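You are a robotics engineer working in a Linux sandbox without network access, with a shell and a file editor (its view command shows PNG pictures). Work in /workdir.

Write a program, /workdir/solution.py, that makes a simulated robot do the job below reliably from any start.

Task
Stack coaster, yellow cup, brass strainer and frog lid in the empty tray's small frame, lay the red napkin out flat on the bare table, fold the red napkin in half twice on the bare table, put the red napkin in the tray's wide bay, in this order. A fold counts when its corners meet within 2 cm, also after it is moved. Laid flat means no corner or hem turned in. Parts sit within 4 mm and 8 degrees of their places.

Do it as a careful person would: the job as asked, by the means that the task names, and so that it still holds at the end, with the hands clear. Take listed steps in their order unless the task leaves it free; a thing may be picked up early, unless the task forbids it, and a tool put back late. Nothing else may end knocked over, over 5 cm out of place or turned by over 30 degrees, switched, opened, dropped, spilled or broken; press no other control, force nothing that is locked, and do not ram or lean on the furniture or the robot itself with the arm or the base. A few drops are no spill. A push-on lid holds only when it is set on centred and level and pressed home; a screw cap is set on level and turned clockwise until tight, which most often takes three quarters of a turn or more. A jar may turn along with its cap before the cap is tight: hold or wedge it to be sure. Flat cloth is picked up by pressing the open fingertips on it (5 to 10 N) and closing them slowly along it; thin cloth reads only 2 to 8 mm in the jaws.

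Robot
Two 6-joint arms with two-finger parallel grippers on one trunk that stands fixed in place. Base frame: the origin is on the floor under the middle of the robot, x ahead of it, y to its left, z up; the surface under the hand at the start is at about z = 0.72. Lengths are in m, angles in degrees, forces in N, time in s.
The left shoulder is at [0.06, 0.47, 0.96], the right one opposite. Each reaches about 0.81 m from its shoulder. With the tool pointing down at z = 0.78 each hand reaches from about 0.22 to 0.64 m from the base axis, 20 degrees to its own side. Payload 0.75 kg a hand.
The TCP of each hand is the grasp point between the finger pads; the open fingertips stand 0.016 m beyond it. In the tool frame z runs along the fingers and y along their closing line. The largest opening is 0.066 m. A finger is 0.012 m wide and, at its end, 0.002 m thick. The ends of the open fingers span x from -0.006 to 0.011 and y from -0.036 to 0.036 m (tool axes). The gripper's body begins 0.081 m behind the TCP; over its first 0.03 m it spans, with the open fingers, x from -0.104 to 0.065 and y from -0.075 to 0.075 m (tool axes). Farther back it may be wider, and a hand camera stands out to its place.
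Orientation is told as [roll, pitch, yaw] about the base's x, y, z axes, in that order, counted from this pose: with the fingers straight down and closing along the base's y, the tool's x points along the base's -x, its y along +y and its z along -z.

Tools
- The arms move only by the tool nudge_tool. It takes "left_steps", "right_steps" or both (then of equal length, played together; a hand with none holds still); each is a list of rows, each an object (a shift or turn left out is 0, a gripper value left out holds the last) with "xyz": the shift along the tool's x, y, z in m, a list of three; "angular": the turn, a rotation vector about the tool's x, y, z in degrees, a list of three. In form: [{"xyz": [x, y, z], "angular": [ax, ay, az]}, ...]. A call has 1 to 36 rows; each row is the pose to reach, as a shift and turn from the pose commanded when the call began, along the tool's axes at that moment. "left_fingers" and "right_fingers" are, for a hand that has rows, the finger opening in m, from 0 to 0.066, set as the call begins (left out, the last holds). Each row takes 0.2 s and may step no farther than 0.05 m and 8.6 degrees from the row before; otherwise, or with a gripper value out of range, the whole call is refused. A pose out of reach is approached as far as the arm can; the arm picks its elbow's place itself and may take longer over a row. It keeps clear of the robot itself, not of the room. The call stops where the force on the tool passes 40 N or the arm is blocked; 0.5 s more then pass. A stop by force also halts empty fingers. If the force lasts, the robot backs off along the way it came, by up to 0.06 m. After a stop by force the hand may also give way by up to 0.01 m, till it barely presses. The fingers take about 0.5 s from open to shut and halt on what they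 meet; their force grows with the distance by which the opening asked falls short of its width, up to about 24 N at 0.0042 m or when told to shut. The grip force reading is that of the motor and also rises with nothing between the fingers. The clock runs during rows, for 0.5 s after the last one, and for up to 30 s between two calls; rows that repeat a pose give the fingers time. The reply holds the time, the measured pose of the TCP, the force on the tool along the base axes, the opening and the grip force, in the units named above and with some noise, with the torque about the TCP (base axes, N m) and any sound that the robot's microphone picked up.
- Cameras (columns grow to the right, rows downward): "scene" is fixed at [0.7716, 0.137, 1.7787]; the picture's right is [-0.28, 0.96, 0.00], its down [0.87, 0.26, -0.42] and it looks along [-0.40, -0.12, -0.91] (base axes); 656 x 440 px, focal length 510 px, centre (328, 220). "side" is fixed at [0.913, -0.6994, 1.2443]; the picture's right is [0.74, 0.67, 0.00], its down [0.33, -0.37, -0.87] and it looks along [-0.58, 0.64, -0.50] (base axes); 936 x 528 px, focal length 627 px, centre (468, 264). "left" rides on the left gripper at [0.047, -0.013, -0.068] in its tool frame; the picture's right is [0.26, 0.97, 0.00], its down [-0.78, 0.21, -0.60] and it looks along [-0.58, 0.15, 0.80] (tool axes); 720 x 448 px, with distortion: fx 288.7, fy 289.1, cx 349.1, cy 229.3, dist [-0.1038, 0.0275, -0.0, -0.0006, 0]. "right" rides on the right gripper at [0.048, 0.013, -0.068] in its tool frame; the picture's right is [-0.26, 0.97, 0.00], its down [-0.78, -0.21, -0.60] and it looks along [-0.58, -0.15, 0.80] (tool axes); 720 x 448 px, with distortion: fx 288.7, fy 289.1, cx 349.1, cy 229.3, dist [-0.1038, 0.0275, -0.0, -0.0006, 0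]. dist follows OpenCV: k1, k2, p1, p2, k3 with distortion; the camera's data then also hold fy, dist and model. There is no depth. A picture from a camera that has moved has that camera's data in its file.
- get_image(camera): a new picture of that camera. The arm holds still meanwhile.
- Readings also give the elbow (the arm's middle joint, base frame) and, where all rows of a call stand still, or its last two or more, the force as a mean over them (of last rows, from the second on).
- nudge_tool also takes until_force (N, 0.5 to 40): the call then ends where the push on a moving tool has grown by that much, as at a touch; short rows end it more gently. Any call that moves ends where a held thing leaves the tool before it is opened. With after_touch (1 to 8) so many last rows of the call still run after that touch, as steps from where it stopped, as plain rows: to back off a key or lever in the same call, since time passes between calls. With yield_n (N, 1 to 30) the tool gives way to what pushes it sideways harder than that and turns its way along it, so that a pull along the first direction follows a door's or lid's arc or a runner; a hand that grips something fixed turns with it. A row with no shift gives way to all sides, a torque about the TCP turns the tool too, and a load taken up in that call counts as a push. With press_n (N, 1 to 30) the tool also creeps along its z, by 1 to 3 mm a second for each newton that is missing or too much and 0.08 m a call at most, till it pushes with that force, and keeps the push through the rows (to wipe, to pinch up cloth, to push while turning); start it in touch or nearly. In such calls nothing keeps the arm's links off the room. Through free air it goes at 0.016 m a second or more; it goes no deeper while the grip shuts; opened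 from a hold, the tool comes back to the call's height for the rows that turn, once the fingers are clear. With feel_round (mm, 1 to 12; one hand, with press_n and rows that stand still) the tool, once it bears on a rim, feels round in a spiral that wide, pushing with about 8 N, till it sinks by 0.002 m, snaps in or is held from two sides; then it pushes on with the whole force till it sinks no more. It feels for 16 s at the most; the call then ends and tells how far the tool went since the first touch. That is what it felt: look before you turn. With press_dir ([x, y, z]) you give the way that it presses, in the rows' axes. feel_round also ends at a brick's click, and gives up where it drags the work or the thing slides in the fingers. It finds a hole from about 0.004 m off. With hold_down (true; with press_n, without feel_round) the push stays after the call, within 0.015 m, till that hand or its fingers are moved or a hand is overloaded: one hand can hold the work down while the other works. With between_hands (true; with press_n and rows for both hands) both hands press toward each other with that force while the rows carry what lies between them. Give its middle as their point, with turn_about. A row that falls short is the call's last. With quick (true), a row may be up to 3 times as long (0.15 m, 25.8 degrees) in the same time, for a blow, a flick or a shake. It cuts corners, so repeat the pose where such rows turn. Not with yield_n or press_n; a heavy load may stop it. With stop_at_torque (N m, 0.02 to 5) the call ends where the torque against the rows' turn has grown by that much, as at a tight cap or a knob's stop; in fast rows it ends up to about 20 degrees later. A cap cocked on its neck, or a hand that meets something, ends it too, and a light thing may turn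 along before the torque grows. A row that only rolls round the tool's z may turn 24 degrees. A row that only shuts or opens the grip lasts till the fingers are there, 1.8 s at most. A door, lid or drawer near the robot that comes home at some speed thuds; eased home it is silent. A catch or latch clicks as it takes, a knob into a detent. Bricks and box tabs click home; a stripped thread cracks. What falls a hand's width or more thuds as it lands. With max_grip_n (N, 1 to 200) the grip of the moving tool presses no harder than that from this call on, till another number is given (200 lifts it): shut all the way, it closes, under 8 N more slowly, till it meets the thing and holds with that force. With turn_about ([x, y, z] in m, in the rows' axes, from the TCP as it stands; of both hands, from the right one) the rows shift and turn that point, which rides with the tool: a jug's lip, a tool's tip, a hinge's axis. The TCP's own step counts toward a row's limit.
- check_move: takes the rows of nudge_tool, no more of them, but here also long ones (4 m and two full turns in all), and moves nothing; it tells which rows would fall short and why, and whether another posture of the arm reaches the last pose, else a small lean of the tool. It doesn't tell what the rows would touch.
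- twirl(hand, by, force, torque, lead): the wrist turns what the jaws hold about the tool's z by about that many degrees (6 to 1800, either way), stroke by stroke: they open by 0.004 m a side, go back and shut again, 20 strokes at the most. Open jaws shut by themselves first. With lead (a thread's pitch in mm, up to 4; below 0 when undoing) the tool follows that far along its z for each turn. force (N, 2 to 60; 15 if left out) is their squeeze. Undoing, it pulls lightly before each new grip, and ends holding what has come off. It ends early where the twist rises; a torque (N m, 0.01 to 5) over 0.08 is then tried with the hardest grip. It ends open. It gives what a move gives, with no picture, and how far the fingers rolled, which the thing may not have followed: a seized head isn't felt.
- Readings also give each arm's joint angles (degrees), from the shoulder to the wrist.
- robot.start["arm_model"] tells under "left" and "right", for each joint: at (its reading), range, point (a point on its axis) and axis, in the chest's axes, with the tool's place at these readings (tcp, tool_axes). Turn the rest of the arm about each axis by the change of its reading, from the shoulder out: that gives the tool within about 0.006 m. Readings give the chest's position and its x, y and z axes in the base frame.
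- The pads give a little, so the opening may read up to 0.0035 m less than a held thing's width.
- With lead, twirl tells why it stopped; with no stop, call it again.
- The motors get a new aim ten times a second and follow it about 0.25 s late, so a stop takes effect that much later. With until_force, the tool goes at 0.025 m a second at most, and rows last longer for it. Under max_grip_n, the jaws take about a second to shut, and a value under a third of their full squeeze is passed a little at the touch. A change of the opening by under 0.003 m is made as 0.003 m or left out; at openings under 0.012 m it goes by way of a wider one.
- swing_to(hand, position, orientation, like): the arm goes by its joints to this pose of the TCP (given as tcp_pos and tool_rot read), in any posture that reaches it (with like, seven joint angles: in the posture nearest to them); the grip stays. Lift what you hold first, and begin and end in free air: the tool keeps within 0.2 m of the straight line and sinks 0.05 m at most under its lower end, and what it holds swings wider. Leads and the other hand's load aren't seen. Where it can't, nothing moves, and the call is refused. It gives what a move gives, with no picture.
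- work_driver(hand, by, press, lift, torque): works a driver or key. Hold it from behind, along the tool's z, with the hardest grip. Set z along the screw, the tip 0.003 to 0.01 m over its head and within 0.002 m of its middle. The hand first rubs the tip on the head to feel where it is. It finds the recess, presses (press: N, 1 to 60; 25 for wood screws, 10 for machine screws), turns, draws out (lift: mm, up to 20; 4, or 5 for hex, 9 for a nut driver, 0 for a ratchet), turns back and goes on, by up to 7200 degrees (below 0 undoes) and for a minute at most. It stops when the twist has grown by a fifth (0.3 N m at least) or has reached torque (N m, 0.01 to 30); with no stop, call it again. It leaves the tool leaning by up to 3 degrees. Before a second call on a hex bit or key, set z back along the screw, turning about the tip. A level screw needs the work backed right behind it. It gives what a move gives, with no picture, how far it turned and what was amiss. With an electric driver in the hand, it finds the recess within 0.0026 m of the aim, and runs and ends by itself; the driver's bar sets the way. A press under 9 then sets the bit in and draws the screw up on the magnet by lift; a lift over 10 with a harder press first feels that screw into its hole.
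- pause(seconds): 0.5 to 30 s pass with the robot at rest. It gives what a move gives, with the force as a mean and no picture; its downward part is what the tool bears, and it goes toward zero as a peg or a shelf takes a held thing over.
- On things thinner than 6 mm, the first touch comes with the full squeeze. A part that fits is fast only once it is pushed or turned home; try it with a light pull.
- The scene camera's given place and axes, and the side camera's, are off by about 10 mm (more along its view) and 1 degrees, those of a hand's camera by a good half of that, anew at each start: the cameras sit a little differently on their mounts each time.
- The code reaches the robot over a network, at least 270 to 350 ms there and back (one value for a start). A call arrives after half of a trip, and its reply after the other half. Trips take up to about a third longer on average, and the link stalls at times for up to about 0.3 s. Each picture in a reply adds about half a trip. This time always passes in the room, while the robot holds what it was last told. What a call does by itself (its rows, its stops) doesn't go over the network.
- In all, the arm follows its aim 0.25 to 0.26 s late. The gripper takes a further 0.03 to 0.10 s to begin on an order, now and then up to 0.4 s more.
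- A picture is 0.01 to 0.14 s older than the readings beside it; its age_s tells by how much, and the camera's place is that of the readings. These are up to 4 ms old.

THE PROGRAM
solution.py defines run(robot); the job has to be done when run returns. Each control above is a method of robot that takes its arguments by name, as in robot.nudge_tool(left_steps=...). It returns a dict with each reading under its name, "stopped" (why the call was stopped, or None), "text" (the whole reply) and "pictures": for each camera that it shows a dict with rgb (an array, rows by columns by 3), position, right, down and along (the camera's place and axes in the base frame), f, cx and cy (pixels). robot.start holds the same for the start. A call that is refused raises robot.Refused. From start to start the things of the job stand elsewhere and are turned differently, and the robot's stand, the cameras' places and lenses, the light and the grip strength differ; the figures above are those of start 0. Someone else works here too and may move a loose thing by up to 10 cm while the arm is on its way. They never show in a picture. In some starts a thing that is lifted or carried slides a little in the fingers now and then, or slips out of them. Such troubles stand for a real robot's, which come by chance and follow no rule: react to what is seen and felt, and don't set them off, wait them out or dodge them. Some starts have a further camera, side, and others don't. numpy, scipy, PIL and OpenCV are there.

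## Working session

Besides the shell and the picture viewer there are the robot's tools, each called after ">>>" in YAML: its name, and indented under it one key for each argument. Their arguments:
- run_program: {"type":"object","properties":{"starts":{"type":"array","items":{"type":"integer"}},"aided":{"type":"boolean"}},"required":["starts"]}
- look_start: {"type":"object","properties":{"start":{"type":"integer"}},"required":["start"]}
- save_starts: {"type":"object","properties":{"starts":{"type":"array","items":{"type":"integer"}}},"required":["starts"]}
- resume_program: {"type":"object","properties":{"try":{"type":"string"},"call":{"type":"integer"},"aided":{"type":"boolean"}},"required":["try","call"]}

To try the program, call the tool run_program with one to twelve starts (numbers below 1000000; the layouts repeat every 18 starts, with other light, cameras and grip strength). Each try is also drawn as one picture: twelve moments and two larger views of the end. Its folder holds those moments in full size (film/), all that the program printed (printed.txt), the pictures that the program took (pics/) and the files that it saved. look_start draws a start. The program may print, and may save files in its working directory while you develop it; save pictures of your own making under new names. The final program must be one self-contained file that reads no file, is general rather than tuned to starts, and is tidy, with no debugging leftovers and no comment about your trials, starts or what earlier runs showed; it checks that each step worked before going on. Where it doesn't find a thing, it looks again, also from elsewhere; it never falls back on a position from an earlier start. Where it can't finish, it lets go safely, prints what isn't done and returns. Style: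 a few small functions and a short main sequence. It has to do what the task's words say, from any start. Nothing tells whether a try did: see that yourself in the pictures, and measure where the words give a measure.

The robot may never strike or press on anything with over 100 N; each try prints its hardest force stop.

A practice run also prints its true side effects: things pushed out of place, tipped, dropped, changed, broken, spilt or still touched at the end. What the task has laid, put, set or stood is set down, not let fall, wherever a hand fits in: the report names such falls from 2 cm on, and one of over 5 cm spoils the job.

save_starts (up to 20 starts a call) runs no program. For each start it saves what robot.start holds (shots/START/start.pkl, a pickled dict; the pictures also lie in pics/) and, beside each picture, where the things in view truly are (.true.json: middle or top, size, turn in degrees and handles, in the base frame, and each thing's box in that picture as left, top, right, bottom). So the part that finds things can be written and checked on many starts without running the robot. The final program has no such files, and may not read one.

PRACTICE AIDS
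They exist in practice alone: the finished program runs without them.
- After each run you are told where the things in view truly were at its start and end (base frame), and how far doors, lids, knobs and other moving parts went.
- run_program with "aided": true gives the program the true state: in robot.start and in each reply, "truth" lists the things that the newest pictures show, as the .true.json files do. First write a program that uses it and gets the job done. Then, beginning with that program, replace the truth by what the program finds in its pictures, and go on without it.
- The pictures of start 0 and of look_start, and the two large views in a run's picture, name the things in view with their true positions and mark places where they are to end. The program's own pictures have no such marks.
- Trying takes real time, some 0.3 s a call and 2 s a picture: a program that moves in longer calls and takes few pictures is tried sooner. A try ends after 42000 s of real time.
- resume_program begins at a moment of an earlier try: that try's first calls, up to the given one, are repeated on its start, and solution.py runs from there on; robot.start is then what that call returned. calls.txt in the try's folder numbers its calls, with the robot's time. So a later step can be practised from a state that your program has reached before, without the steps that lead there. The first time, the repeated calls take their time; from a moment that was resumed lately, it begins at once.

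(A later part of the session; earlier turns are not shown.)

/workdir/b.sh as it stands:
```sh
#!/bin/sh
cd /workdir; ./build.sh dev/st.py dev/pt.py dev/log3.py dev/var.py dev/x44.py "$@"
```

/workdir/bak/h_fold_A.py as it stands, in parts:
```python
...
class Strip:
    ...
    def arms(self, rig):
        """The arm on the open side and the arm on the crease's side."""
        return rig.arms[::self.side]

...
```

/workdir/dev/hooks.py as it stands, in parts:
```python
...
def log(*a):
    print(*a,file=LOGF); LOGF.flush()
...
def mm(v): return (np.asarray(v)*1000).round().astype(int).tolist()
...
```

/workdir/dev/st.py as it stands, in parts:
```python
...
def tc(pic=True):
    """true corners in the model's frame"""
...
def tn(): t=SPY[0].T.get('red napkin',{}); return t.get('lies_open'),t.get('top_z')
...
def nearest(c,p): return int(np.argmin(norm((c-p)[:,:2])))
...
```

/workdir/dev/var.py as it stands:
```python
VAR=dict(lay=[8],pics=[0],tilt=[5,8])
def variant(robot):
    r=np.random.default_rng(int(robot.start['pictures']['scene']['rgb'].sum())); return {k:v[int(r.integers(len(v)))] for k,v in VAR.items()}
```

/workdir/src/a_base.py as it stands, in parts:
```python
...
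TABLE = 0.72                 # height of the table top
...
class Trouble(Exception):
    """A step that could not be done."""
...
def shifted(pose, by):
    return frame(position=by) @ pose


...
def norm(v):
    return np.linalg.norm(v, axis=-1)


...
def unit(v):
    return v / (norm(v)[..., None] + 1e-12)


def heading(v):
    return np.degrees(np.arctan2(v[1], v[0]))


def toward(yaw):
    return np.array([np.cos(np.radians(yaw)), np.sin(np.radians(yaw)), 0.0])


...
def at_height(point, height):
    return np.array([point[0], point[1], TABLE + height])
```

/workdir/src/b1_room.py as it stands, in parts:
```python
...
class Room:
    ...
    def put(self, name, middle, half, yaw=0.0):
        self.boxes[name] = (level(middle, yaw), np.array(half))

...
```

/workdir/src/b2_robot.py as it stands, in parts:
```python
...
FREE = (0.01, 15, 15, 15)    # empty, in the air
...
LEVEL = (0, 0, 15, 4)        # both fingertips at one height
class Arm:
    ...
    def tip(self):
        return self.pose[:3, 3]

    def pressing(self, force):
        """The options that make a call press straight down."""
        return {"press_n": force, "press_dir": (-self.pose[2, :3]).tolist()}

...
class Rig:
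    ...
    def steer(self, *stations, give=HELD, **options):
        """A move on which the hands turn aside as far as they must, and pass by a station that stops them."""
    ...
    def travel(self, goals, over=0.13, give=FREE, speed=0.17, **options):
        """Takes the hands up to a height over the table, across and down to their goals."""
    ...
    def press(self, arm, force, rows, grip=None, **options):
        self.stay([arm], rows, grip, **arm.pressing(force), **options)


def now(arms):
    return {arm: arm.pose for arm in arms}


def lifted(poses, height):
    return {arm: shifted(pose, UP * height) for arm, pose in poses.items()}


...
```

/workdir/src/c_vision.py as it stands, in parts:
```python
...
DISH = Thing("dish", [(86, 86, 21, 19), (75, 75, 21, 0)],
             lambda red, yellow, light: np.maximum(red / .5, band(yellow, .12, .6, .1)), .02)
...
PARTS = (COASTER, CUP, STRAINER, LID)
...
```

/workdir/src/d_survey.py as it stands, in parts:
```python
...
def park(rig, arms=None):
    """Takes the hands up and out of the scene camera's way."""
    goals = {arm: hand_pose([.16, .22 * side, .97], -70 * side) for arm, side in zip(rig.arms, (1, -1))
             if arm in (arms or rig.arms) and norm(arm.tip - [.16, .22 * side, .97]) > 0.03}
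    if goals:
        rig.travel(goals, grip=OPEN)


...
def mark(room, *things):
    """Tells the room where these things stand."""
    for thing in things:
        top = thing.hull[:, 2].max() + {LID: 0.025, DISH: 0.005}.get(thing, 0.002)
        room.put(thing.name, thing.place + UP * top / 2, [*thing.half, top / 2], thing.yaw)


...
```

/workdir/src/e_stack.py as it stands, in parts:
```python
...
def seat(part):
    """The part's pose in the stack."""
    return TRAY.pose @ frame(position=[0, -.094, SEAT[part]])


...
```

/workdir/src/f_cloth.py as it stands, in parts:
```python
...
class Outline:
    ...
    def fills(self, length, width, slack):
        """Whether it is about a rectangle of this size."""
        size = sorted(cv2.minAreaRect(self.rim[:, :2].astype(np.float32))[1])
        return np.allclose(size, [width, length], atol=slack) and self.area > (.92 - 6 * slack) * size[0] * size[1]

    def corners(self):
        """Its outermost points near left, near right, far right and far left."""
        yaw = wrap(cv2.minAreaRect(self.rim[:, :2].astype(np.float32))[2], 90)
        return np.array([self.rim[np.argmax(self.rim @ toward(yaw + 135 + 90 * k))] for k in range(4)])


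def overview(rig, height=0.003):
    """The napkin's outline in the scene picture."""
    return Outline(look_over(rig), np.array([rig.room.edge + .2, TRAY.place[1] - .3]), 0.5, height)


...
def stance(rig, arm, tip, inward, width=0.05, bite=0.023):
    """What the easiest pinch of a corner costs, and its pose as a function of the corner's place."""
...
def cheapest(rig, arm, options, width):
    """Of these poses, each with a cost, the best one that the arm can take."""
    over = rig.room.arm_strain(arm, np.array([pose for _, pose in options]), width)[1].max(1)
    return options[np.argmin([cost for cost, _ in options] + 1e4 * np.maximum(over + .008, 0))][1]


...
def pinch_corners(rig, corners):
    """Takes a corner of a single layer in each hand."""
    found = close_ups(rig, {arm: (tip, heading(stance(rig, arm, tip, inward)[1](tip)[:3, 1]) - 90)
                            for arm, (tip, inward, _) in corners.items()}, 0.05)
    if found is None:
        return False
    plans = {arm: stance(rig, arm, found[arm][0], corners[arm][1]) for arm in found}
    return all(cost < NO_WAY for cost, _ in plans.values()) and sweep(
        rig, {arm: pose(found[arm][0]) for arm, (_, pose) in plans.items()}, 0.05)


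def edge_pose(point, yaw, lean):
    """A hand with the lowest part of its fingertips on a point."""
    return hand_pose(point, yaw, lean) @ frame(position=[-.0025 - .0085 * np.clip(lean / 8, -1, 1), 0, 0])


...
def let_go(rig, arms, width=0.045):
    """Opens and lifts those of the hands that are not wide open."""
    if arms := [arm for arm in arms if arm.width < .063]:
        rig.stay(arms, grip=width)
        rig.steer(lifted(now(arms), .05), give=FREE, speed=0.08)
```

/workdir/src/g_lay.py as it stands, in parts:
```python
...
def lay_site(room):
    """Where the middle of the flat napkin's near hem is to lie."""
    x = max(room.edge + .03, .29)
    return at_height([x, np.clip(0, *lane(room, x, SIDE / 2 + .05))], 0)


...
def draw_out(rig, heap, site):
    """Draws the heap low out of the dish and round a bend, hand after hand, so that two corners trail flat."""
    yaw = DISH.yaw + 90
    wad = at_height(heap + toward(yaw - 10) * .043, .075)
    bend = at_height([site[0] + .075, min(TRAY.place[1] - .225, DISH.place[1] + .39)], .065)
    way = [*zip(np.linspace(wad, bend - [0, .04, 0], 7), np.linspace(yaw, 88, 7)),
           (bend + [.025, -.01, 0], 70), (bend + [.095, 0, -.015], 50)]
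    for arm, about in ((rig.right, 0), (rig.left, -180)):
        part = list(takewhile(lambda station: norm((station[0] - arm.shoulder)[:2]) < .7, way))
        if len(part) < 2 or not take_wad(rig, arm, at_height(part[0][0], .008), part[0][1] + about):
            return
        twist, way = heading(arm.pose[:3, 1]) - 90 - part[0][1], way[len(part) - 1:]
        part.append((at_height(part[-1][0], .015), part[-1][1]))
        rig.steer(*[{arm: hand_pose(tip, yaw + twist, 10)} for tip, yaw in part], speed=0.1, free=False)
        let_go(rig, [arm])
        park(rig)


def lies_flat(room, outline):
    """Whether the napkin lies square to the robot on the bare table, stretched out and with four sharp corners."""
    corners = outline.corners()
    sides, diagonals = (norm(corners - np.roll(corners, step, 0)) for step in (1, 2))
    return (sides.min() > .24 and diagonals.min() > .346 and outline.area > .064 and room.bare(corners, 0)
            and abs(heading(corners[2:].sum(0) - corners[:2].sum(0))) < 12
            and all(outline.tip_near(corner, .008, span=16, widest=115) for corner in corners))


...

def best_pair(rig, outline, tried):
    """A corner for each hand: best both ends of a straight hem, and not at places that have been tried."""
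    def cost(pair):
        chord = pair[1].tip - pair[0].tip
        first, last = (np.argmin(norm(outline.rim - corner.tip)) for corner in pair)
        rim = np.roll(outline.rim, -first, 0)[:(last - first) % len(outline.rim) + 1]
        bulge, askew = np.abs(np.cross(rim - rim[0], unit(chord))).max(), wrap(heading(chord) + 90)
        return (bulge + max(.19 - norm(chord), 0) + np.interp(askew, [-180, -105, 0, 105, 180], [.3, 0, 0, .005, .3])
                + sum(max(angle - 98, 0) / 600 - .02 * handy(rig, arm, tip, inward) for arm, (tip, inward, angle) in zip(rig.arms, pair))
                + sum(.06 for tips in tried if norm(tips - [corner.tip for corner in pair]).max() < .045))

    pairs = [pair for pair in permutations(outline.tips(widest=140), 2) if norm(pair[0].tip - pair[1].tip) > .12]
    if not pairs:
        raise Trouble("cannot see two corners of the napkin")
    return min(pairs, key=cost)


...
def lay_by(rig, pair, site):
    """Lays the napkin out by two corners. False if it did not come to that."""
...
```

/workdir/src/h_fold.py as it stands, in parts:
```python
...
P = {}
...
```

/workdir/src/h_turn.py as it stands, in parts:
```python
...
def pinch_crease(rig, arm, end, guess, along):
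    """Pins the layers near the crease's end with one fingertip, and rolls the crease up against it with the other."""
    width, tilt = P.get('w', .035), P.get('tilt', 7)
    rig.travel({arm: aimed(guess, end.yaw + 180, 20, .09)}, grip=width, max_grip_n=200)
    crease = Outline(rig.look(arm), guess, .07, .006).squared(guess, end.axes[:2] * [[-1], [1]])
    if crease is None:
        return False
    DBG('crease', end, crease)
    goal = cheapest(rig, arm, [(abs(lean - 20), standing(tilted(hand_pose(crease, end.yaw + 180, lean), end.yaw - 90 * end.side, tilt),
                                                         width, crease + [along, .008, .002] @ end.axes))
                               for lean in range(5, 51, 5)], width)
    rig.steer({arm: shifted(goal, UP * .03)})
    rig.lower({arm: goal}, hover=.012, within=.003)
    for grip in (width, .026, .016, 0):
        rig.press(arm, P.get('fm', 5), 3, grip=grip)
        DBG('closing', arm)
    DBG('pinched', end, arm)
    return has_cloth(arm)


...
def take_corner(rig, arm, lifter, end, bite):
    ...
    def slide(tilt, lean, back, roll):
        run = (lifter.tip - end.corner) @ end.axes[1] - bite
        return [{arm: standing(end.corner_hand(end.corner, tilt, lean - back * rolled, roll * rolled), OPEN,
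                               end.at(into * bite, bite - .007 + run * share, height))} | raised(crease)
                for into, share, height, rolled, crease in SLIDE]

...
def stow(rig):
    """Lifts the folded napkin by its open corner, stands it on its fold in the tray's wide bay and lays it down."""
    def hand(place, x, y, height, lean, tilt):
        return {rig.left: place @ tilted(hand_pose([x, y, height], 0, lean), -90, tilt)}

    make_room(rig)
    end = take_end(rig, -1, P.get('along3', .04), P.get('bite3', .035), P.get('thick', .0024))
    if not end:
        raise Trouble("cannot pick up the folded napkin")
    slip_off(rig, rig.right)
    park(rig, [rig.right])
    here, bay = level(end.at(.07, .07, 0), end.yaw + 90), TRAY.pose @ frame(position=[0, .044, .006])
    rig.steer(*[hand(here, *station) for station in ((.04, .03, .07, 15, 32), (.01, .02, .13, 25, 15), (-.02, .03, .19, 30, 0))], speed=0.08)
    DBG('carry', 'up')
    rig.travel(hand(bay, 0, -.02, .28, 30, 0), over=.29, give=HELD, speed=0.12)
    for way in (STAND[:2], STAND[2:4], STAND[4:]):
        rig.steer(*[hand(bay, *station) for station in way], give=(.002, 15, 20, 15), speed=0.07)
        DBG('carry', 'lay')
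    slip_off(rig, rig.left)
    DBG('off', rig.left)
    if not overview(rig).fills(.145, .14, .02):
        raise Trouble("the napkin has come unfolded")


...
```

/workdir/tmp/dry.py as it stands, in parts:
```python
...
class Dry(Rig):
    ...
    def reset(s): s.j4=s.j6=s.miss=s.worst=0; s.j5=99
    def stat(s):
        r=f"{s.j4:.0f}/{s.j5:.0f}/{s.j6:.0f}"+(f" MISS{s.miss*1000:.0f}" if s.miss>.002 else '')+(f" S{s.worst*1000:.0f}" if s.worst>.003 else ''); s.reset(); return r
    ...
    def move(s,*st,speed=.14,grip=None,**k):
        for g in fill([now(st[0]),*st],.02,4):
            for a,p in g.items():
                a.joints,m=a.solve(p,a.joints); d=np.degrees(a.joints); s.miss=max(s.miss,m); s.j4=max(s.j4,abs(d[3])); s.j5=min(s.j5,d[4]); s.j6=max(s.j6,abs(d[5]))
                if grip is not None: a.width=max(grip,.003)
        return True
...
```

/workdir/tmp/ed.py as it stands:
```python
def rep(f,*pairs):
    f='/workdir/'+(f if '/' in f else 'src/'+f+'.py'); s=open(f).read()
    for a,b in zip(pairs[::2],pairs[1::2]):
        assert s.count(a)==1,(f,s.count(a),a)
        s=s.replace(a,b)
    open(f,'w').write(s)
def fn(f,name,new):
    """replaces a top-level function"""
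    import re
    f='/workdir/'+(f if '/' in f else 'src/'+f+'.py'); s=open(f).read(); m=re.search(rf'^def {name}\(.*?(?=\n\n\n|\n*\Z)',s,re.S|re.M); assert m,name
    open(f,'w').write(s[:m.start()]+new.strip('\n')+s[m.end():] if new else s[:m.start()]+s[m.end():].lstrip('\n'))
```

```bash
cd /workdir
cd tmp; python3 - <<'E'
from ed import *
fn('f_cloth','tow','''def touch(rig, arm, point, width, force):
    """Presses the fingertips on the cloth."""
    goal = {arm: cheapest(rig, arm, [(lean, edge_pose(at_height(point, .004), heading(point - arm.shoulder), lean))
                                     for lean in range(0, 46, 5)], width)}
    rig.travel(lifted(goal, .03), over=.09, grip=width)
    rig.move(goal, speed=0.04, free=False)
    rig.press(arm, force, 3)


def tow(rig, point, by, width=.04):
    """Draws the fingertips along the table, and the cloth with them unless it is held."""
    arm = min(rig.arms, key=lambda arm: norm(point + by / 2 - arm.shoulder) + (arm.tip[2] < TABLE + .015))
    touch(rig, arm, point, width, 3)
    rig.steer({arm: shifted(arm.pose, by + unit(by) * .01)}, give=LEVEL, speed=0.05, **arm.pressing(3))
    rig.steer(lifted(now([arm]), .05), give=FREE)
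''')
rep('f_cloth',"stance(rig, arm, found[arm][0], corners[arm][1])","stance(rig, arm, found[arm][0], corners[arm][1], bite=P.get('b' + arm.side[0], .023))")
rep('g_lay',"""    way = [*zip(np.linspace(wad, bend - [0, .04, 0], 7), np.linspace(yaw, 88, 7)),
""","""    way = [(wad, yaw), *zip(np.linspace(wad + toward(yaw) * P.get('knee', .13), bend - [0, .04, 0], 6), np.linspace(yaw, 88, 6)),
""",
"def best_pair(rig, outline, tried):","def best_pair(rig, outline, tried, drawn):",
'''best both ends of a straight hem, and not at places that have been tried."""''','''best both ends of a straight hem, and not at places that have been tried.

    If the napkin has just been drawn out, the hem that trailed is the one without twists.
    """''',
"                + sum(.06 for tips","                + drawn * abs(askew - 60) / 500\n                + sum(.06 for tips",
"sides.min() > .24 and","sides.min() > .235 and")
fn('g_lay','lay_out','''def smooth(rig, corners):
    """Stretches the shorter diagonal: holds its near corner down and strokes the far one outward."""
    index = np.argmin(norm(corners[:2] - corners[2:]) + [0, .01])
    arm, near, far = rig.arms[index], corners[index], corners[index + 2]
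    way = unit(far - near)
    touch(rig, arm, near + way * .04, 0, 8)
    tow(rig, far - way * .07, near - far + way * .47, P.get('ws', 0))
    rig.steer(lifted(now([arm]), .05), give=FREE)


def lay_out(rig):
    """Lays the napkin out flat on the bare table."""
    tried, drawn, strokes = [], False, 0
    for attempt in range(P.get('lay', 14)):
        outline, site = overview(rig), lay_site(rig.room)
        if strokes and lies_flat(rig.room, outline):
            return
        with suppress(Trouble):
            if norm((outline.middle - DISH.place)[:2]) < .15:
                drawn = True
                draw_out(rig, overview(rig, .02).middle, site)
            elif outline.area > .056 and strokes < 3:
                strokes += 1
                smooth(rig, outline.corners())
            else:
                pair = best_pair(rig, outline, tried, drawn)
                tried.append(np.array([corner.tip for corner in pair]))
                if lay_by(rig, pair, site):
                    tried.append(np.array([arm.tip for arm in rig.arms]))
                    drawn, strokes = False, 0
        let_go(rig, rig.arms)
    raise Trouble("the napkin does not lie flat")
''')
rep('h_turn',"[along, .008, .002]","[along, .012, .002]","P.get('w', .035)","P.get('w', .036)","bite - .007 + run","bite - .005 + run","fills(.145, .14, .02)","fills(.145, .14, .03)")
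E
cd ..; cat >> dev/log3.py <<'E'
def quad(c,r): c=c[[nearest(c,p) for p in r]]; return mm(norm(c-np.roll(c,1,0))),mm(norm(c-np.roll(c,2,0))[:2]),mm(c[:,2]-TABLE),tn()
_sm=smooth
def smooth(rig,r):
    log('RES  unsmooth',*quad(tc(False),r)); _sm(rig,r); log('RES  smoothed',*quad(tc(),r))
E
sed -i '1s/.*/VAR=dict(lay=[8],pics=[0],tilt=[6],bl=[.025],br=[.017,.022],ws=[0,.016])/' dev/var.py; ./b.sh; cat > tmp/dry4.py <<'E'
import sys,os; sys.path.insert(0,'tmp')
import lib
from dry import *
lib.still_there=still_there
for n in map(int,sys.argv[1:] or range(18)):
    r=Dry(n); o=[]
    for p in PARTS: p.put(seat(p)); mark(r.room,p)
    try:
        park(r); r.reset(); s=lay_site(r.room); draw_out(r,DISH.place,s); o.append('draw '+r.stat())
        for k in (0,1):
            park(r); c=s+np.array([[-.01,.135,0],[-.01,-.135,0],[.26-.03*(1-k),-.135,0],[.26-.03*k,.135,0]]); smooth(r,c); o.append(f'sm{k} '+r.stat())
    except Trouble as e: o.append(str(e)+r.stat())
    print(n,s[:2],' | '.join(o))
E
python3 tmp/dry4.py
```

```text
2198 solution.py
0 [ 0.29  -0.011] draw 13/31/76 | sm0 0/45/12 | sm1 3/43/14
1 [0.29  0.008] draw 13/30/81 | sm0 1/43/13 | sm1 1/45/15
2 [0.387 0.016] draw 17/36/101 | sm0 11/31/19 | sm1 9/37/21
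3 [0.337 0.059] draw 14/38/102 | sm0 8/39/17 | sm1 7/49/18
4 [ 0.29  -0.014] draw 12/41/67 | sm0 0/46/12 | sm1 3/42/14
5 [0.29  0.027] draw 12/37/99 | sm0 2/41/13 | sm1 2/47/15
6 [ 0.29  -0.005] draw 13/30/81 | sm0 1/45/13 | sm1 1/43/15
7 [0.29  0.014] draw 7/30/32 | sm0 3/42/14 | sm1 2/46/15
8 [ 0.29  -0.013] draw 13/44/80 | sm0 0/46/12 | sm1 3/42/14
9 [ 0.29  -0.104] draw 13/42/79 | sm0 0/54/13 | sm1 8/33/17
10 [ 0.29  -0.109] draw 13/40/71 | sm0 0/53/13 | sm1 12/29/22
11 [0.29  0.107] draw 15/29/107 | sm0 12/29/22 | sm1 10/37/19
12 [0.387 0.098] draw 23/32/108 | sm0 10/20/14 S7 | sm1 9/26/14
13 [0.29 0.09] draw 15/29/107 | sm0 9/34/18 | sm1 8/44/17
14 [0.29  0.081] draw 14/32/106 | sm0 6/35/16 | sm1 5/46/16
15 [0.337 0.052] draw 14/38/102 | sm0 8/38/17 | sm1 7/48/18
16 [ 0.29  -0.064] draw 13/42/80 | sm0 0/53/13 | sm1 6/37/16
17 [0.29 0.  ] draw 13/31/58 | sm0 1/44/13 | sm1 1/44/15
```

>>> run_program:
  starts: [132,134,136,141,144,146,147,148,149,151,153,155]
  aided: true

```text
start 132: the program ran to its end; ended at 511 s after 255 calls; force stops 0; side effects: none; picture: runs/214_start132/film.png
truly, at the start (base frame, m): wooden coaster middle [0.521, 0.301, 0.728], turned -104.0 degrees; yellow guest cup middle [0.517, 0.064, 0.745], turned 151.0 degrees; brass strainer middle [0.365, 0.107, 0.736], turned -150.0 degrees; frog lid middle [0.296, 0.016, 0.737], turned 139.0 degrees; red napkin middle [0.418, -0.284, 0.738], its own corners [[0.331, -0.224, 0.749], [0.35, -0.361, 0.748], [0.507, -0.345, 0.725], [0.477, -0.197, 0.73]], 31% lying open; bare table top [0.443, 0.04, 0.72], turned -90.0 degrees; tray's wide bay top [0.335, 0.364, 0.726], turned -90.0 degrees; guest tray middle [0.335, 0.32, 0.728], turned -90.0 degrees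; bamboo dish middle [0.421, -0.285, 0.731], turned -80.0 degrees; spare wooden slat middle [0.642, 0.385, 0.886], turned -90.0 degrees
truly, at the end (base frame, m): wooden coaster middle [0.335, 0.226, 0.734], turned -90.0 degrees; yellow guest cup middle [0.334, 0.226, 0.765], turned 120.0 degrees; brass strainer middle [0.334, 0.226, 0.784], turned -142.0 degrees; frog lid middle [0.334, 0.225, 0.811], turned -170.0 degrees; red napkin middle [0.474, 0.003, 0.722], its own corners [[0.608, 0.134, 0.722], [0.336, 0.143, 0.721], [0.355, -0.127, 0.721], [0.613, -0.124, 0.731]], 90% lying open; bare table top [0.443, 0.04, 0.72], turned -90.0 degrees; tray's wide bay top [0.335, 0.364, 0.726], turned -90.0 degrees; guest tray middle [0.335, 0.32, 0.728], turned -90.0 degrees; bamboo dish middle [0.421, -0.285, 0.731], turned -80.0 degrees
truly, parts that move: tea scale tare button slides from 0 (shut) to 2 (open) mm: -0 at the start, -0 to -0 on the way, -0 at the end

start 134: the program ran to its end; ended at 457 s after 244 calls; force stops 0; side effects: none; picture: runs/214_start134/film.png
truly, at the start (base frame, m): wooden coaster middle [0.657, 0.248, 0.728], turned 128.0 degrees; yellow guest cup middle [0.572, 0.064, 0.745], turned -68.0 degrees; brass strainer middle [0.431, 0.086, 0.736], turned 15.0 degrees; frog lid middle [0.372, -0.037, 0.737], turned 28.0 degrees; red napkin middle [0.461, -0.353, 0.738], its own corners [[0.388, -0.277, 0.749], [0.378, -0.414, 0.748], [0.536, -0.43, 0.725], [0.537, -0.28, 0.73]], 31% lying open; bare table top [0.493, 0.04, 0.72], turned -90.0 degrees; tray's wide bay top [0.385, 0.364, 0.726], turned -90.0 degrees; guest tray middle [0.385, 0.32, 0.728], turned -90.0 degrees; bamboo dish middle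 [0.464, -0.354, 0.731], turned -92.0 degrees; spare wooden slat middle [0.691, 0.385, 0.886], turned -90.0 degrees
truly, at the end (base frame, m): wooden coaster middle [0.385, 0.226, 0.734], turned -90.0 degrees; yellow guest cup middle [0.386, 0.225, 0.765], turned -109.0 degrees; brass strainer middle [0.386, 0.224, 0.784], turned 25.0 degrees; frog lid middle [0.385, 0.224, 0.811], turned 75.0 degrees; red napkin middle [0.418, -0.009, 0.723], its own corners [[0.549, 0.122, 0.725], [0.275, 0.122, 0.721], [0.302, -0.144, 0.721], [0.562, -0.133, 0.725]], 89% lying open; bare table top [0.493, 0.04, 0.72], turned -90.0 degrees; tray's wide bay top [0.385, 0.365, 0.726], turned -90.0 degrees; guest tray middle [0.385, 0.321, 0.728], turned -90.0 degrees; bamboo dish middle [0.464, -0.354, 0.731], turned -92.0 degrees
truly, parts that move: tea scale tare button slides from 0 (shut) to 2 (open) mm: -0 at the start, -0 to -0 on the way, -0 at the end

start 136: the program ran to its end; ended at 254 s after 132 calls; force stops 0; side effects: none; picture: runs/214_start136/film.png
truly, at the start (base frame, m): wooden coaster middle [0.609, 0.159, 0.728], turned -112.0 degrees; yellow guest cup middle [0.548, 0.054, 0.745], turned -56.0 degrees; brass strainer middle [0.45, -0.07, 0.736], turned -137.0 degrees; frog lid middle [0.358, -0.062, 0.737], turned 112.0 degrees; red napkin middle [0.438, -0.402, 0.738], its own corners [[0.39, -0.308, 0.749], [0.342, -0.437, 0.748], [0.489, -0.497, 0.725], [0.532, -0.353, 0.73]], 31% lying open; bare table top [0.493, -0.06, 0.72], turned -90.0 degrees; tray's wide bay top [0.385, 0.264, 0.726], turned -90.0 degrees; guest tray middle [0.385, 0.22, 0.728], turned -90.0 degrees; bamboo dish middle [0.441, -0.404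, 0.731], turned -108.0 degrees; spare wooden slat middle [0.691, 0.285, 0.886], turned -90.0 degrees
truly, at the end (base frame, m): wooden coaster middle [0.384, 0.123, 0.734], turned -90.0 degrees; yellow guest cup middle [0.448, 0.137, 0.752], turned -4.0 degrees; brass strainer middle [0.45, -0.07, 0.736], turned -137.0 degrees; frog lid middle [0.358, -0.062, 0.737], turned 112.0 degrees; red napkin middle [0.438, -0.402, 0.738], its own corners [[0.39, -0.308, 0.749], [0.342, -0.437, 0.748], [0.489, -0.497, 0.725], [0.532, -0.353, 0.73]], 31% lying open; bare table top [0.493, -0.06, 0.72], turned -90.0 degrees; tray's wide bay top [0.385, 0.262, 0.726], turned -90.0 degrees; guest tray middle [0.385, 0.218, 0.728], turned -90.0 degrees; bamboo dish middle [0.441, -0.404, 0.731], turned -108.0 degrees

start 141: the program ran to its end; ended at 9 s after 5 calls; force stops 0; side effects: none; picture: runs/214_start141/film.png
truly, at the start (base frame, m): wooden coaster middle [0.642, 0.342, 0.728], turned 5.0 degrees; yellow guest cup middle [0.613, 0.081, 0.745], turned -7.0 degrees; brass strainer middle [0.472, 0.174, 0.736], turned 147.0 degrees; frog lid middle [0.515, 0.046, 0.737], turned 133.0 degrees; red napkin middle [0.484, -0.222, 0.738], its own corners [[0.42, -0.137, 0.749], [0.394, -0.273, 0.748], [0.549, -0.308, 0.725], [0.568, -0.159, 0.73]], 31% lying open; bare table top [0.543, 0.09, 0.72], turned -90.0 degrees; tray's wide bay top [0.435, 0.414, 0.726], turned -90.0 degrees; guest tray middle [0.435, 0.37, 0.728], turned -90.0 degrees; bamboo dish middle [0.486, -0.223, 0.731], turned -99.0 degrees
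truly, at the end (base frame, m): wooden coaster middle [0.642, 0.342, 0.728], turned 5.0 degrees; yellow guest cup middle [0.613, 0.081, 0.745], turned -7.0 degrees; brass strainer middle [0.472, 0.174, 0.736], turned 147.0 degrees; frog lid middle [0.515, 0.046, 0.737], turned 133.0 degrees; red napkin middle [0.484, -0.222, 0.738], its own corners [[0.42, -0.137, 0.749], [0.394, -0.273, 0.748], [0.549, -0.308, 0.725], [0.568, -0.159, 0.73]], 31% lying open; bare table top [0.543, 0.09, 0.72], turned -90.0 degrees; tray's wide bay top [0.435, 0.414, 0.726], turned -90.0 degrees; guest tray middle [0.435, 0.37, 0.728], turned -90.0 degrees; bamboo dish middle [0.486, -0.223, 0.731], turned -99.0 degrees

start 144: the program ran to its end; ended at 628 s after 301 calls; force stops 0; side effects: none; picture: runs/214_start144/film.png
truly, at the start (base frame, m): wooden coaster middle [0.597, 0.286, 0.728], turned 164.0 degrees; yellow guest cup middle [0.587, 0.156, 0.745], turned 103.0 degrees; brass strainer middle [0.428, 0.124, 0.736], turned 94.0 degrees; frog lid middle [0.366, 0.035, 0.737], turned -45.0 degrees; red napkin middle [0.399, -0.296, 0.738], its own corners [[0.318, -0.228, 0.749], [0.323, -0.365, 0.748], [0.481, -0.365, 0.725], [0.466, -0.215, 0.73]], 31% lying open; bare table top [0.493, 0.04, 0.72], turned -90.0 degrees; tray's wide bay top [0.385, 0.364, 0.726], turned -90.0 degrees; bamboo dish middle [0.401, -0.297, 0.731], turned -86.0 degrees; guest tray middle [0.385, 0.32, 0.728], turned -90.0 degrees; spare wooden slat middle [0.692, 0.385, 0.886], turned -90.0 degrees
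truly, at the end (base frame, m): wooden coaster middle [0.387, 0.225, 0.734], turned -90.0 degrees; yellow guest cup middle [0.387, 0.225, 0.765], turned 126.0 degrees; brass strainer middle [0.386, 0.225, 0.784], turned 99.0 degrees; frog lid middle [0.386, 0.225, 0.811], turned -4.0 degrees; red napkin middle [0.346, 0.021, 0.728], its own corners [[0.363, 0.123, 0.732], [0.415, 0.054, 0.721], [0.28, -0.142, 0.721], [0.444, 0.011, 0.744]], 43% lying open; bare table top [0.493, 0.04, 0.72], turned -90.0 degrees; tray's wide bay top [0.385, 0.364, 0.726], turned -90.0 degrees; bamboo dish middle [0.402, -0.297, 0.731], turned -86.0 degrees; guest tray middle [0.385, 0.32, 0.728], turned -90.0 degrees

start 146: the program ran to its end; ended at 990 s after 486 calls; force stops 0; side effects: none; picture: runs/214_start146/film.png
truly, at the start (base frame, m): wooden coaster middle [0.743, 0.305, 0.728], turned 52.0 degrees; yellow guest cup middle [0.667, 0.168, 0.745], turned 3.0 degrees; brass strainer middle [0.491, 0.064, 0.736], turned -88.0 degrees; frog lid middle [0.484, 0.175, 0.737], turned -159.0 degrees; red napkin middle [0.527, -0.272, 0.738], its own corners [[0.443, -0.208, 0.749], [0.455, -0.345, 0.748], [0.613, -0.337, 0.725], [0.591, -0.188, 0.73]], 31% lying open; bare table top [0.593, 0.09, 0.72], turned -90.0 degrees; tray's wide bay top [0.485, 0.414, 0.726], turned -90.0 degrees; guest tray middle [0.485, 0.37, 0.728], turned -90.0 degrees; bamboo dish middle [0.53, -0.273, 0.731], turned -83.0 degrees; spare wooden slat middle [0.792, 0.435, 0.886], turned -90.0 degrees
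truly, at the end (base frame, m): wooden coaster middle [0.487, 0.272, 0.734], turned 90.0 degrees; yellow guest cup middle [0.488, 0.271, 0.765], turned -26.0 degrees; brass strainer middle [0.486, 0.271, 0.784], turned -70.0 degrees; frog lid middle [0.486, 0.271, 0.811], turned 150.0 degrees; red napkin middle [0.464, 0.351, 0.743], its own corners [[0.485, 0.262, 0.834], [0.456, 0.232, 0.806], [0.547, 0.462, 0.727], [0.55, 0.449, 0.727]], 36% lying open; bare table top [0.593, 0.09, 0.72], turned -90.0 degrees; tray's wide bay top [0.486, 0.41, 0.726], turned -90.0 degrees; guest tray middle [0.486, 0.366, 0.728], turned -90.0 degrees
truly, parts that move: tea scale tare button slides from 0 (shut) to 2 (open) mm: -0 at the start, -0 to -0 on the way, -0 at the end

start 147: the program ran to its end; ended at 610 s after 303 calls; force stops 0; side effects: none; picture: runs/214_start147/film.png
truly, at the start (base frame, m): wooden coaster middle [0.629, 0.334, 0.728], turned -34.0 degrees; yellow guest cup middle [0.627, 0.224, 0.745], turned -83.0 degrees; brass strainer middle [0.566, 0.04, 0.736], turned 46.0 degrees; frog lid middle [0.452, 0.105, 0.737], turned -124.0 degrees; red napkin middle [0.468, -0.21, 0.738], its own corners [[0.384, -0.147, 0.749], [0.396, -0.284, 0.748], [0.555, -0.275, 0.725], [0.531, -0.126, 0.73]], 31% lying open; bare table top [0.543, 0.09, 0.72], turned -90.0 degrees; tray's wide bay top [0.435, 0.414, 0.726], turned -90.0 degrees; bamboo dish middle [0.471, -0.211, 0.731], turned -82.0 degrees; guest tray middle [0.435, 0.37, 0.728], turned -90.0 degrees
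truly, at the end (base frame, m): wooden coaster middle [0.433, 0.276, 0.734], turned 90.0 degrees; yellow guest cup middle [0.434, 0.276, 0.765], turned -55.0 degrees; brass strainer middle [0.434, 0.274, 0.784], turned 101.0 degrees; frog lid middle [0.433, 0.273, 0.811], turned -87.0 degrees; red napkin middle [0.42, 0.101, 0.725], its own corners [[0.561, 0.231, 0.721], [0.316, 0.204, 0.721], [0.312, -0.05, 0.723], [0.556, 0.004, 0.724]], 75% lying open; bare table top [0.543, 0.09, 0.72], turned -90.0 degrees; tray's wide bay top [0.434, 0.414, 0.726], turned -90.0 degrees; guest tray middle [0.434, 0.37, 0.728], turned -90.0 degrees; bamboo dish middle [0.471, -0.211, 0.731], turned -82.0 degrees
truly, parts that move: tea scale tare button slides from 0 (shut) to 2 (open) mm: -0 at the start, -0 to -0 on the way, -0 at the end

start 148: the program ran to its end; ended at 587 s after 286 calls; force stops 0; side effects: none; picture: runs/214_start148/film.png
truly, at the start (base frame, m): wooden coaster middle [0.579, 0.25, 0.728], turned 118.0 degrees; yellow guest cup middle [0.596, 0.135, 0.745], turned -98.0 degrees; brass strainer middle [0.511, 0.093, 0.736], turned 33.0 degrees; frog lid middle [0.367, -0.012, 0.737], turned 26.0 degrees; red napkin middle [0.424, -0.329, 0.738], its own corners [[0.364, -0.242, 0.749], [0.333, -0.376, 0.748], [0.486, -0.417, 0.725], [0.511, -0.268, 0.73]], 31% lying open; bare table top [0.493, 0.04, 0.72], turned -90.0 degrees; tray's wide bay top [0.385, 0.364, 0.726], turned -90.0 degrees; guest tray middle [0.385, 0.32, 0.728], turned -90.0 degrees; bamboo dish middle [0.427, -0.33, 0.731], turned -101.0 degrees
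truly, at the end (base frame, m): wooden coaster middle [0.388, 0.223, 0.734], turned -90.0 degrees; yellow guest cup middle [0.387, 0.224, 0.765], turned -73.0 degrees; brass strainer middle [0.387, 0.225, 0.784], turned 37.0 degrees; frog lid middle [0.387, 0.226, 0.811], turned 91.0 degrees; red napkin middle [0.418, -0.006, 0.723], its own corners [[0.554, 0.12, 0.725], [0.299, 0.114, 0.73], [0.302, -0.142, 0.723], [0.553, -0.128, 0.723]], 85% lying open; bare table top [0.493, 0.04, 0.72], turned -90.0 degrees; tray's wide bay top [0.386, 0.362, 0.726], turned -90.0 degrees; black tasting cup middle [0.824, -0.13, 0.756], turned 125.0 degrees; bamboo dish middle [0.427, -0.33, 0.731], turned -101.0 degrees; moss-glazed tasting cup middle [0.799, -0.031, 0.754], turned 150.0 degrees; tea serving jug middle [0.813, -0.269, 0.764], turned -130.0 degrees; guest tray middle [0.386, 0.318, 0.728], turned -90.0 degrees; wooden tea tray middle [0.815, 0.015, 0.73], turned -91.0 degrees; pitted tasting cup middle [0.827, 0.057, 0.756], turned 175.0 degrees; box lid middle [0.62, -0.53, 0.806], turned -85.0 degrees; gift box middle [0.62, -0.53, 0.768], turned -85.0 degrees
truly, parts that move: tea scale tare button slides from 0 (shut) to 2 (open) mm: -0 at the start, -0 to -0 on the way, -0 at the end

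start 149: the program ran to its end; ended at 633 s after 338 calls; force stops 0; side effects: none; picture: runs/214_start149/film.png
truly, at the start (base frame, m): wooden coaster middle [0.535, 0.364, 0.728], turned 6.0 degrees; yellow guest cup middle [0.655, 0.22, 0.745], turned 102.0 degrees; brass strainer middle [0.438, 0.171, 0.736], turned 28.0 degrees; frog lid middle [0.332, 0.219, 0.737], turned -62.0 degrees; red napkin middle [0.416, -0.261, 0.738], its own corners [[0.35, -0.178, 0.749], [0.328, -0.314, 0.748], [0.483, -0.345, 0.725], [0.498, -0.195, 0.73]], 31% lying open; bare table top [0.493, 0.14, 0.72], turned -90.0 degrees; tray's wide bay top [0.385, 0.464, 0.726], turned -90.0 degrees; guest tray middle [0.385, 0.42, 0.728], turned -90.0 degrees; spare wooden slat middle [0.692, 0.485, 0.886], turned -90.0 degrees; bamboo dish middle [0.419, -0.262, 0.731], turned -97.0 degrees; white tea cup middle [0.702, 0.558, 0.872], turned 145.0 degrees; purple-banded tea cup middle [0.665, 0.635, 0.876], turned 171.0 degrees; two-frog rock figurine middle [0.781, 0.522, 0.823], turned -90.0 degrees; wide white-rimmed tea cup middle [0.76, 0.582, 0.838], turned -176.0 degrees; frog tomato figurine middle [0.775, 0.596, 0.873], turned -143.0 degrees; rose-glazed tea cup middle [0.73, 0.636, 0.837], turned -135.0 degrees
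truly, at the end (base frame, m): wooden coaster middle [0.386, 0.324, 0.734], turned 90.0 degrees; yellow guest cup middle [0.386, 0.323, 0.765], turned 48.0 degrees; brass strainer middle [0.386, 0.322, 0.784], turned 43.0 degrees; frog lid middle [0.386, 0.322, 0.811], turned -12.0 degrees; red napkin middle [0.399, 0.017, 0.724], its own corners [[0.521, 0.169, 0.727], [0.267, 0.114, 0.723], [0.29, -0.124, 0.724], [0.518, -0.101, 0.732]], 81% lying open; bare table top [0.493, 0.14, 0.72], turned -90.0 degrees; tray's wide bay top [0.386, 0.463, 0.726], turned -90.0 degrees; bamboo dish middle [0.419, -0.262, 0.731], turned -97.0 degrees; guest tray middle [0.386, 0.419, 0.728], turned -90.0 degrees

start 151: the program ran to its end; ended at 583 s after 269 calls; force stops 0; side effects: none; picture: runs/214_start151/film.png
truly, at the start (base frame, m): wooden coaster middle [0.594, 0.277, 0.728], turned -64.0 degrees; yellow guest cup middle [0.617, 0.149, 0.745], turned 167.0 degrees; brass strainer middle [0.501, 0.061, 0.736], turned 85.0 degrees; frog lid middle [0.324, 0.02, 0.737], turned 76.0 degrees; red napkin middle [0.499, -0.266, 0.738], its own corners [[0.482, -0.162, 0.749], [0.396, -0.269, 0.748], [0.516, -0.373, 0.725], [0.603, -0.249, 0.73]], 31% lying open; bare table top [0.493, 0.04, 0.72], turned -90.0 degrees; tray's wide bay top [0.385, 0.364, 0.726], turned -90.0 degrees; bamboo dish middle [0.5, -0.269, 0.731], turned -127.0 degrees; purple-banded tea cup middle [0.665, 0.535, 0.876], turned 171.0 degrees; wood-grain tea cup middle [0.711, 0.614, 0.87], turned 170.0 degrees; loop-handled frog bowl middle [0.711, 0.683, 0.835], turned -167.0 degrees
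truly, at the end (base frame, m): wooden coaster middle [0.385, 0.225, 0.734], turned 90.0 degrees; yellow guest cup middle [0.386, 0.226, 0.765], turned 120.0 degrees; brass strainer middle [0.385, 0.225, 0.784], turned 92.0 degrees; frog lid middle [0.385, 0.224, 0.811], turned 128.0 degrees; red napkin middle [0.391, 0.016, 0.723], its own corners [[0.532, -0.119, 0.724], [0.521, 0.154, 0.721], [0.255, 0.136, 0.728], [0.273, -0.109, 0.743]], 92% lying open; bare table top [0.493, 0.04, 0.72], turned -90.0 degrees; tray's wide bay top [0.385, 0.364, 0.726], turned -90.0 degrees; guest tray middle [0.385, 0.32, 0.728], turned -90.0 degrees; bamboo dish middle [0.5, -0.269, 0.731], turned -127.0 degrees
truly, parts that move: tea scale tare button slides from 0 (shut) to 2 (open) mm: -0 at the start, -0 to -0 on the way, -0 at the end

start 153: the program ran to its end; ended at 751 s after 390 calls; force stops 0; side effects: none; picture: runs/214_start153/film.png
truly, at the start (base frame, m): wooden coaster middle [0.688, 0.188, 0.728], turned -2.0 degrees; yellow guest cup middle [0.61, -0.067, 0.745], turned -25.0 degrees; brass strainer middle [0.486, -0.085, 0.736], turned -78.0 degrees; frog lid middle [0.357, -0.051, 0.737], turned 148.0 degrees; red napkin middle [0.455, -0.385, 0.738], its own corners [[0.392, -0.301, 0.749], [0.366, -0.436, 0.748], [0.521, -0.471, 0.725], [0.539, -0.322, 0.73]], 32% lying open; bare table top [0.493, -0.06, 0.72], turned -90.0 degrees; tray's wide bay top [0.385, 0.264, 0.726], turned -90.0 degrees; bamboo dish middle [0.458, -0.387, 0.731], turned -98.0 degrees; guest tray middle [0.385, 0.22, 0.728], turned -90.0 degrees; box lid middle [0.62, -0.63, 0.806], turned -85.0 degrees; gift box middle [0.62, -0.63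, 0.768], turned -85.0 degrees; tea serving jug middle [0.813, -0.369, 0.764], turned -130.0 degrees; spare wooden slat middle [0.691, 0.285, 0.886], turned -90.0 degrees
truly, at the end (base frame, m): wooden coaster middle [0.384, 0.125, 0.734], turned 90.0 degrees; yellow guest cup middle [0.384, 0.125, 0.765], turned 12.0 degrees; brass strainer middle [0.385, 0.125, 0.784], turned -87.0 degrees; frog lid middle [0.385, 0.126, 0.811], turned 116.0 degrees; red napkin middle [0.404, -0.089, 0.723], its own corners [[0.531, 0.043, 0.727], [0.267, 0.035, 0.721], [0.303, -0.235, 0.725], [0.549, -0.192, 0.724]], 84% lying open; bare table top [0.493, -0.06, 0.72], turned -90.0 degrees; tray's wide bay top [0.385, 0.264, 0.726], turned -90.0 degrees; bamboo dish middle [0.458, -0.387, 0.731], turned -98.0 degrees; guest tray middle [0.385, 0.22, 0.728], turned -90.0 degrees; black tasting cup middle [0.824, -0.23, 0.756], turned 125.0 degrees; moss-glazed tasting cup middle [0.799, -0.131, 0.754], turned 150.0 degrees; tea serving jug middle [0.813, -0.369, 0.764], turned -130.0 degrees; wooden tea tray middle [0.815, -0.085, 0.73], turned -91.0 degrees; pitted tasting cup middle [0.827, -0.042, 0.756], turned 175.0 degrees; box lid middle [0.62, -0.63, 0.806], turned -85.0 degrees; white-rimmed tasting cup middle [0.795, 0.053, 0.754], turned -160.0 degrees
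truly, parts that move: tea scale tare button slides from 0 (shut) to 2 (open) mm: -0 at the start, -0 to -0 on the way, -0 at the end

start 155: the program ran to its end; ended at 540 s after 264 calls; force stops 1, the hardest at 48 N; side effects: none; picture: runs/214_start155/film.png
truly, at the start (base frame, m): wooden coaster middle [0.56, 0.356, 0.728], turned -164.0 degrees; yellow guest cup middle [0.623, 0.19, 0.745], turned 65.0 degrees; brass strainer middle [0.452, 0.204, 0.736], turned 111.0 degrees; frog lid middle [0.376, 0.208, 0.737], turned -87.0 degrees; red napkin middle [0.473, -0.171, 0.738], its own corners [[0.427, -0.076, 0.749], [0.376, -0.204, 0.748], [0.52, -0.268, 0.725], [0.568, -0.125, 0.73]], 31% lying open; bare table top [0.493, 0.14, 0.72], turned -90.0 degrees; tray's wide bay top [0.385, 0.464, 0.726], turned -90.0 degrees; guest tray middle [0.385, 0.42, 0.728], turned -90.0 degrees; bamboo dish middle [0.475, -0.173, 0.731], turned -110.0 degrees; spare wooden slat middle [0.692, 0.485, 0.886], turned -90.0 degrees; white tea cup middle [0.702, 0.558, 0.872], turned 145.0 degrees
truly, at the end (base frame, m): wooden coaster middle [0.384, 0.325, 0.734], turned -90.0 degrees; yellow guest cup middle [0.385, 0.324, 0.765], turned 29.0 degrees; brass strainer middle [0.386, 0.323, 0.784], turned 122.0 degrees; frog lid middle [0.386, 0.323, 0.811], turned -52.0 degrees; red napkin middle [0.324, 0.092, 0.731], its own corners [[0.273, 0.214, 0.744], [0.373, 0.176, 0.725], [0.282, -0.016, 0.722], [0.428, 0.049, 0.722]], 31% lying open; bare table top [0.493, 0.14, 0.72], turned -90.0 degrees; tray's wide bay top [0.385, 0.464, 0.726], turned -90.0 degrees; bamboo dish middle [0.475, -0.173, 0.731], turned -110.0 degrees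; guest tray middle [0.385, 0.42, 0.728], turned -90.0 degrees
truly, parts that move: tea scale tare button slides from 0 (shut) to 2 (open) mm: -0 at the start, -0 to -0 on the way, -0 at the end
```

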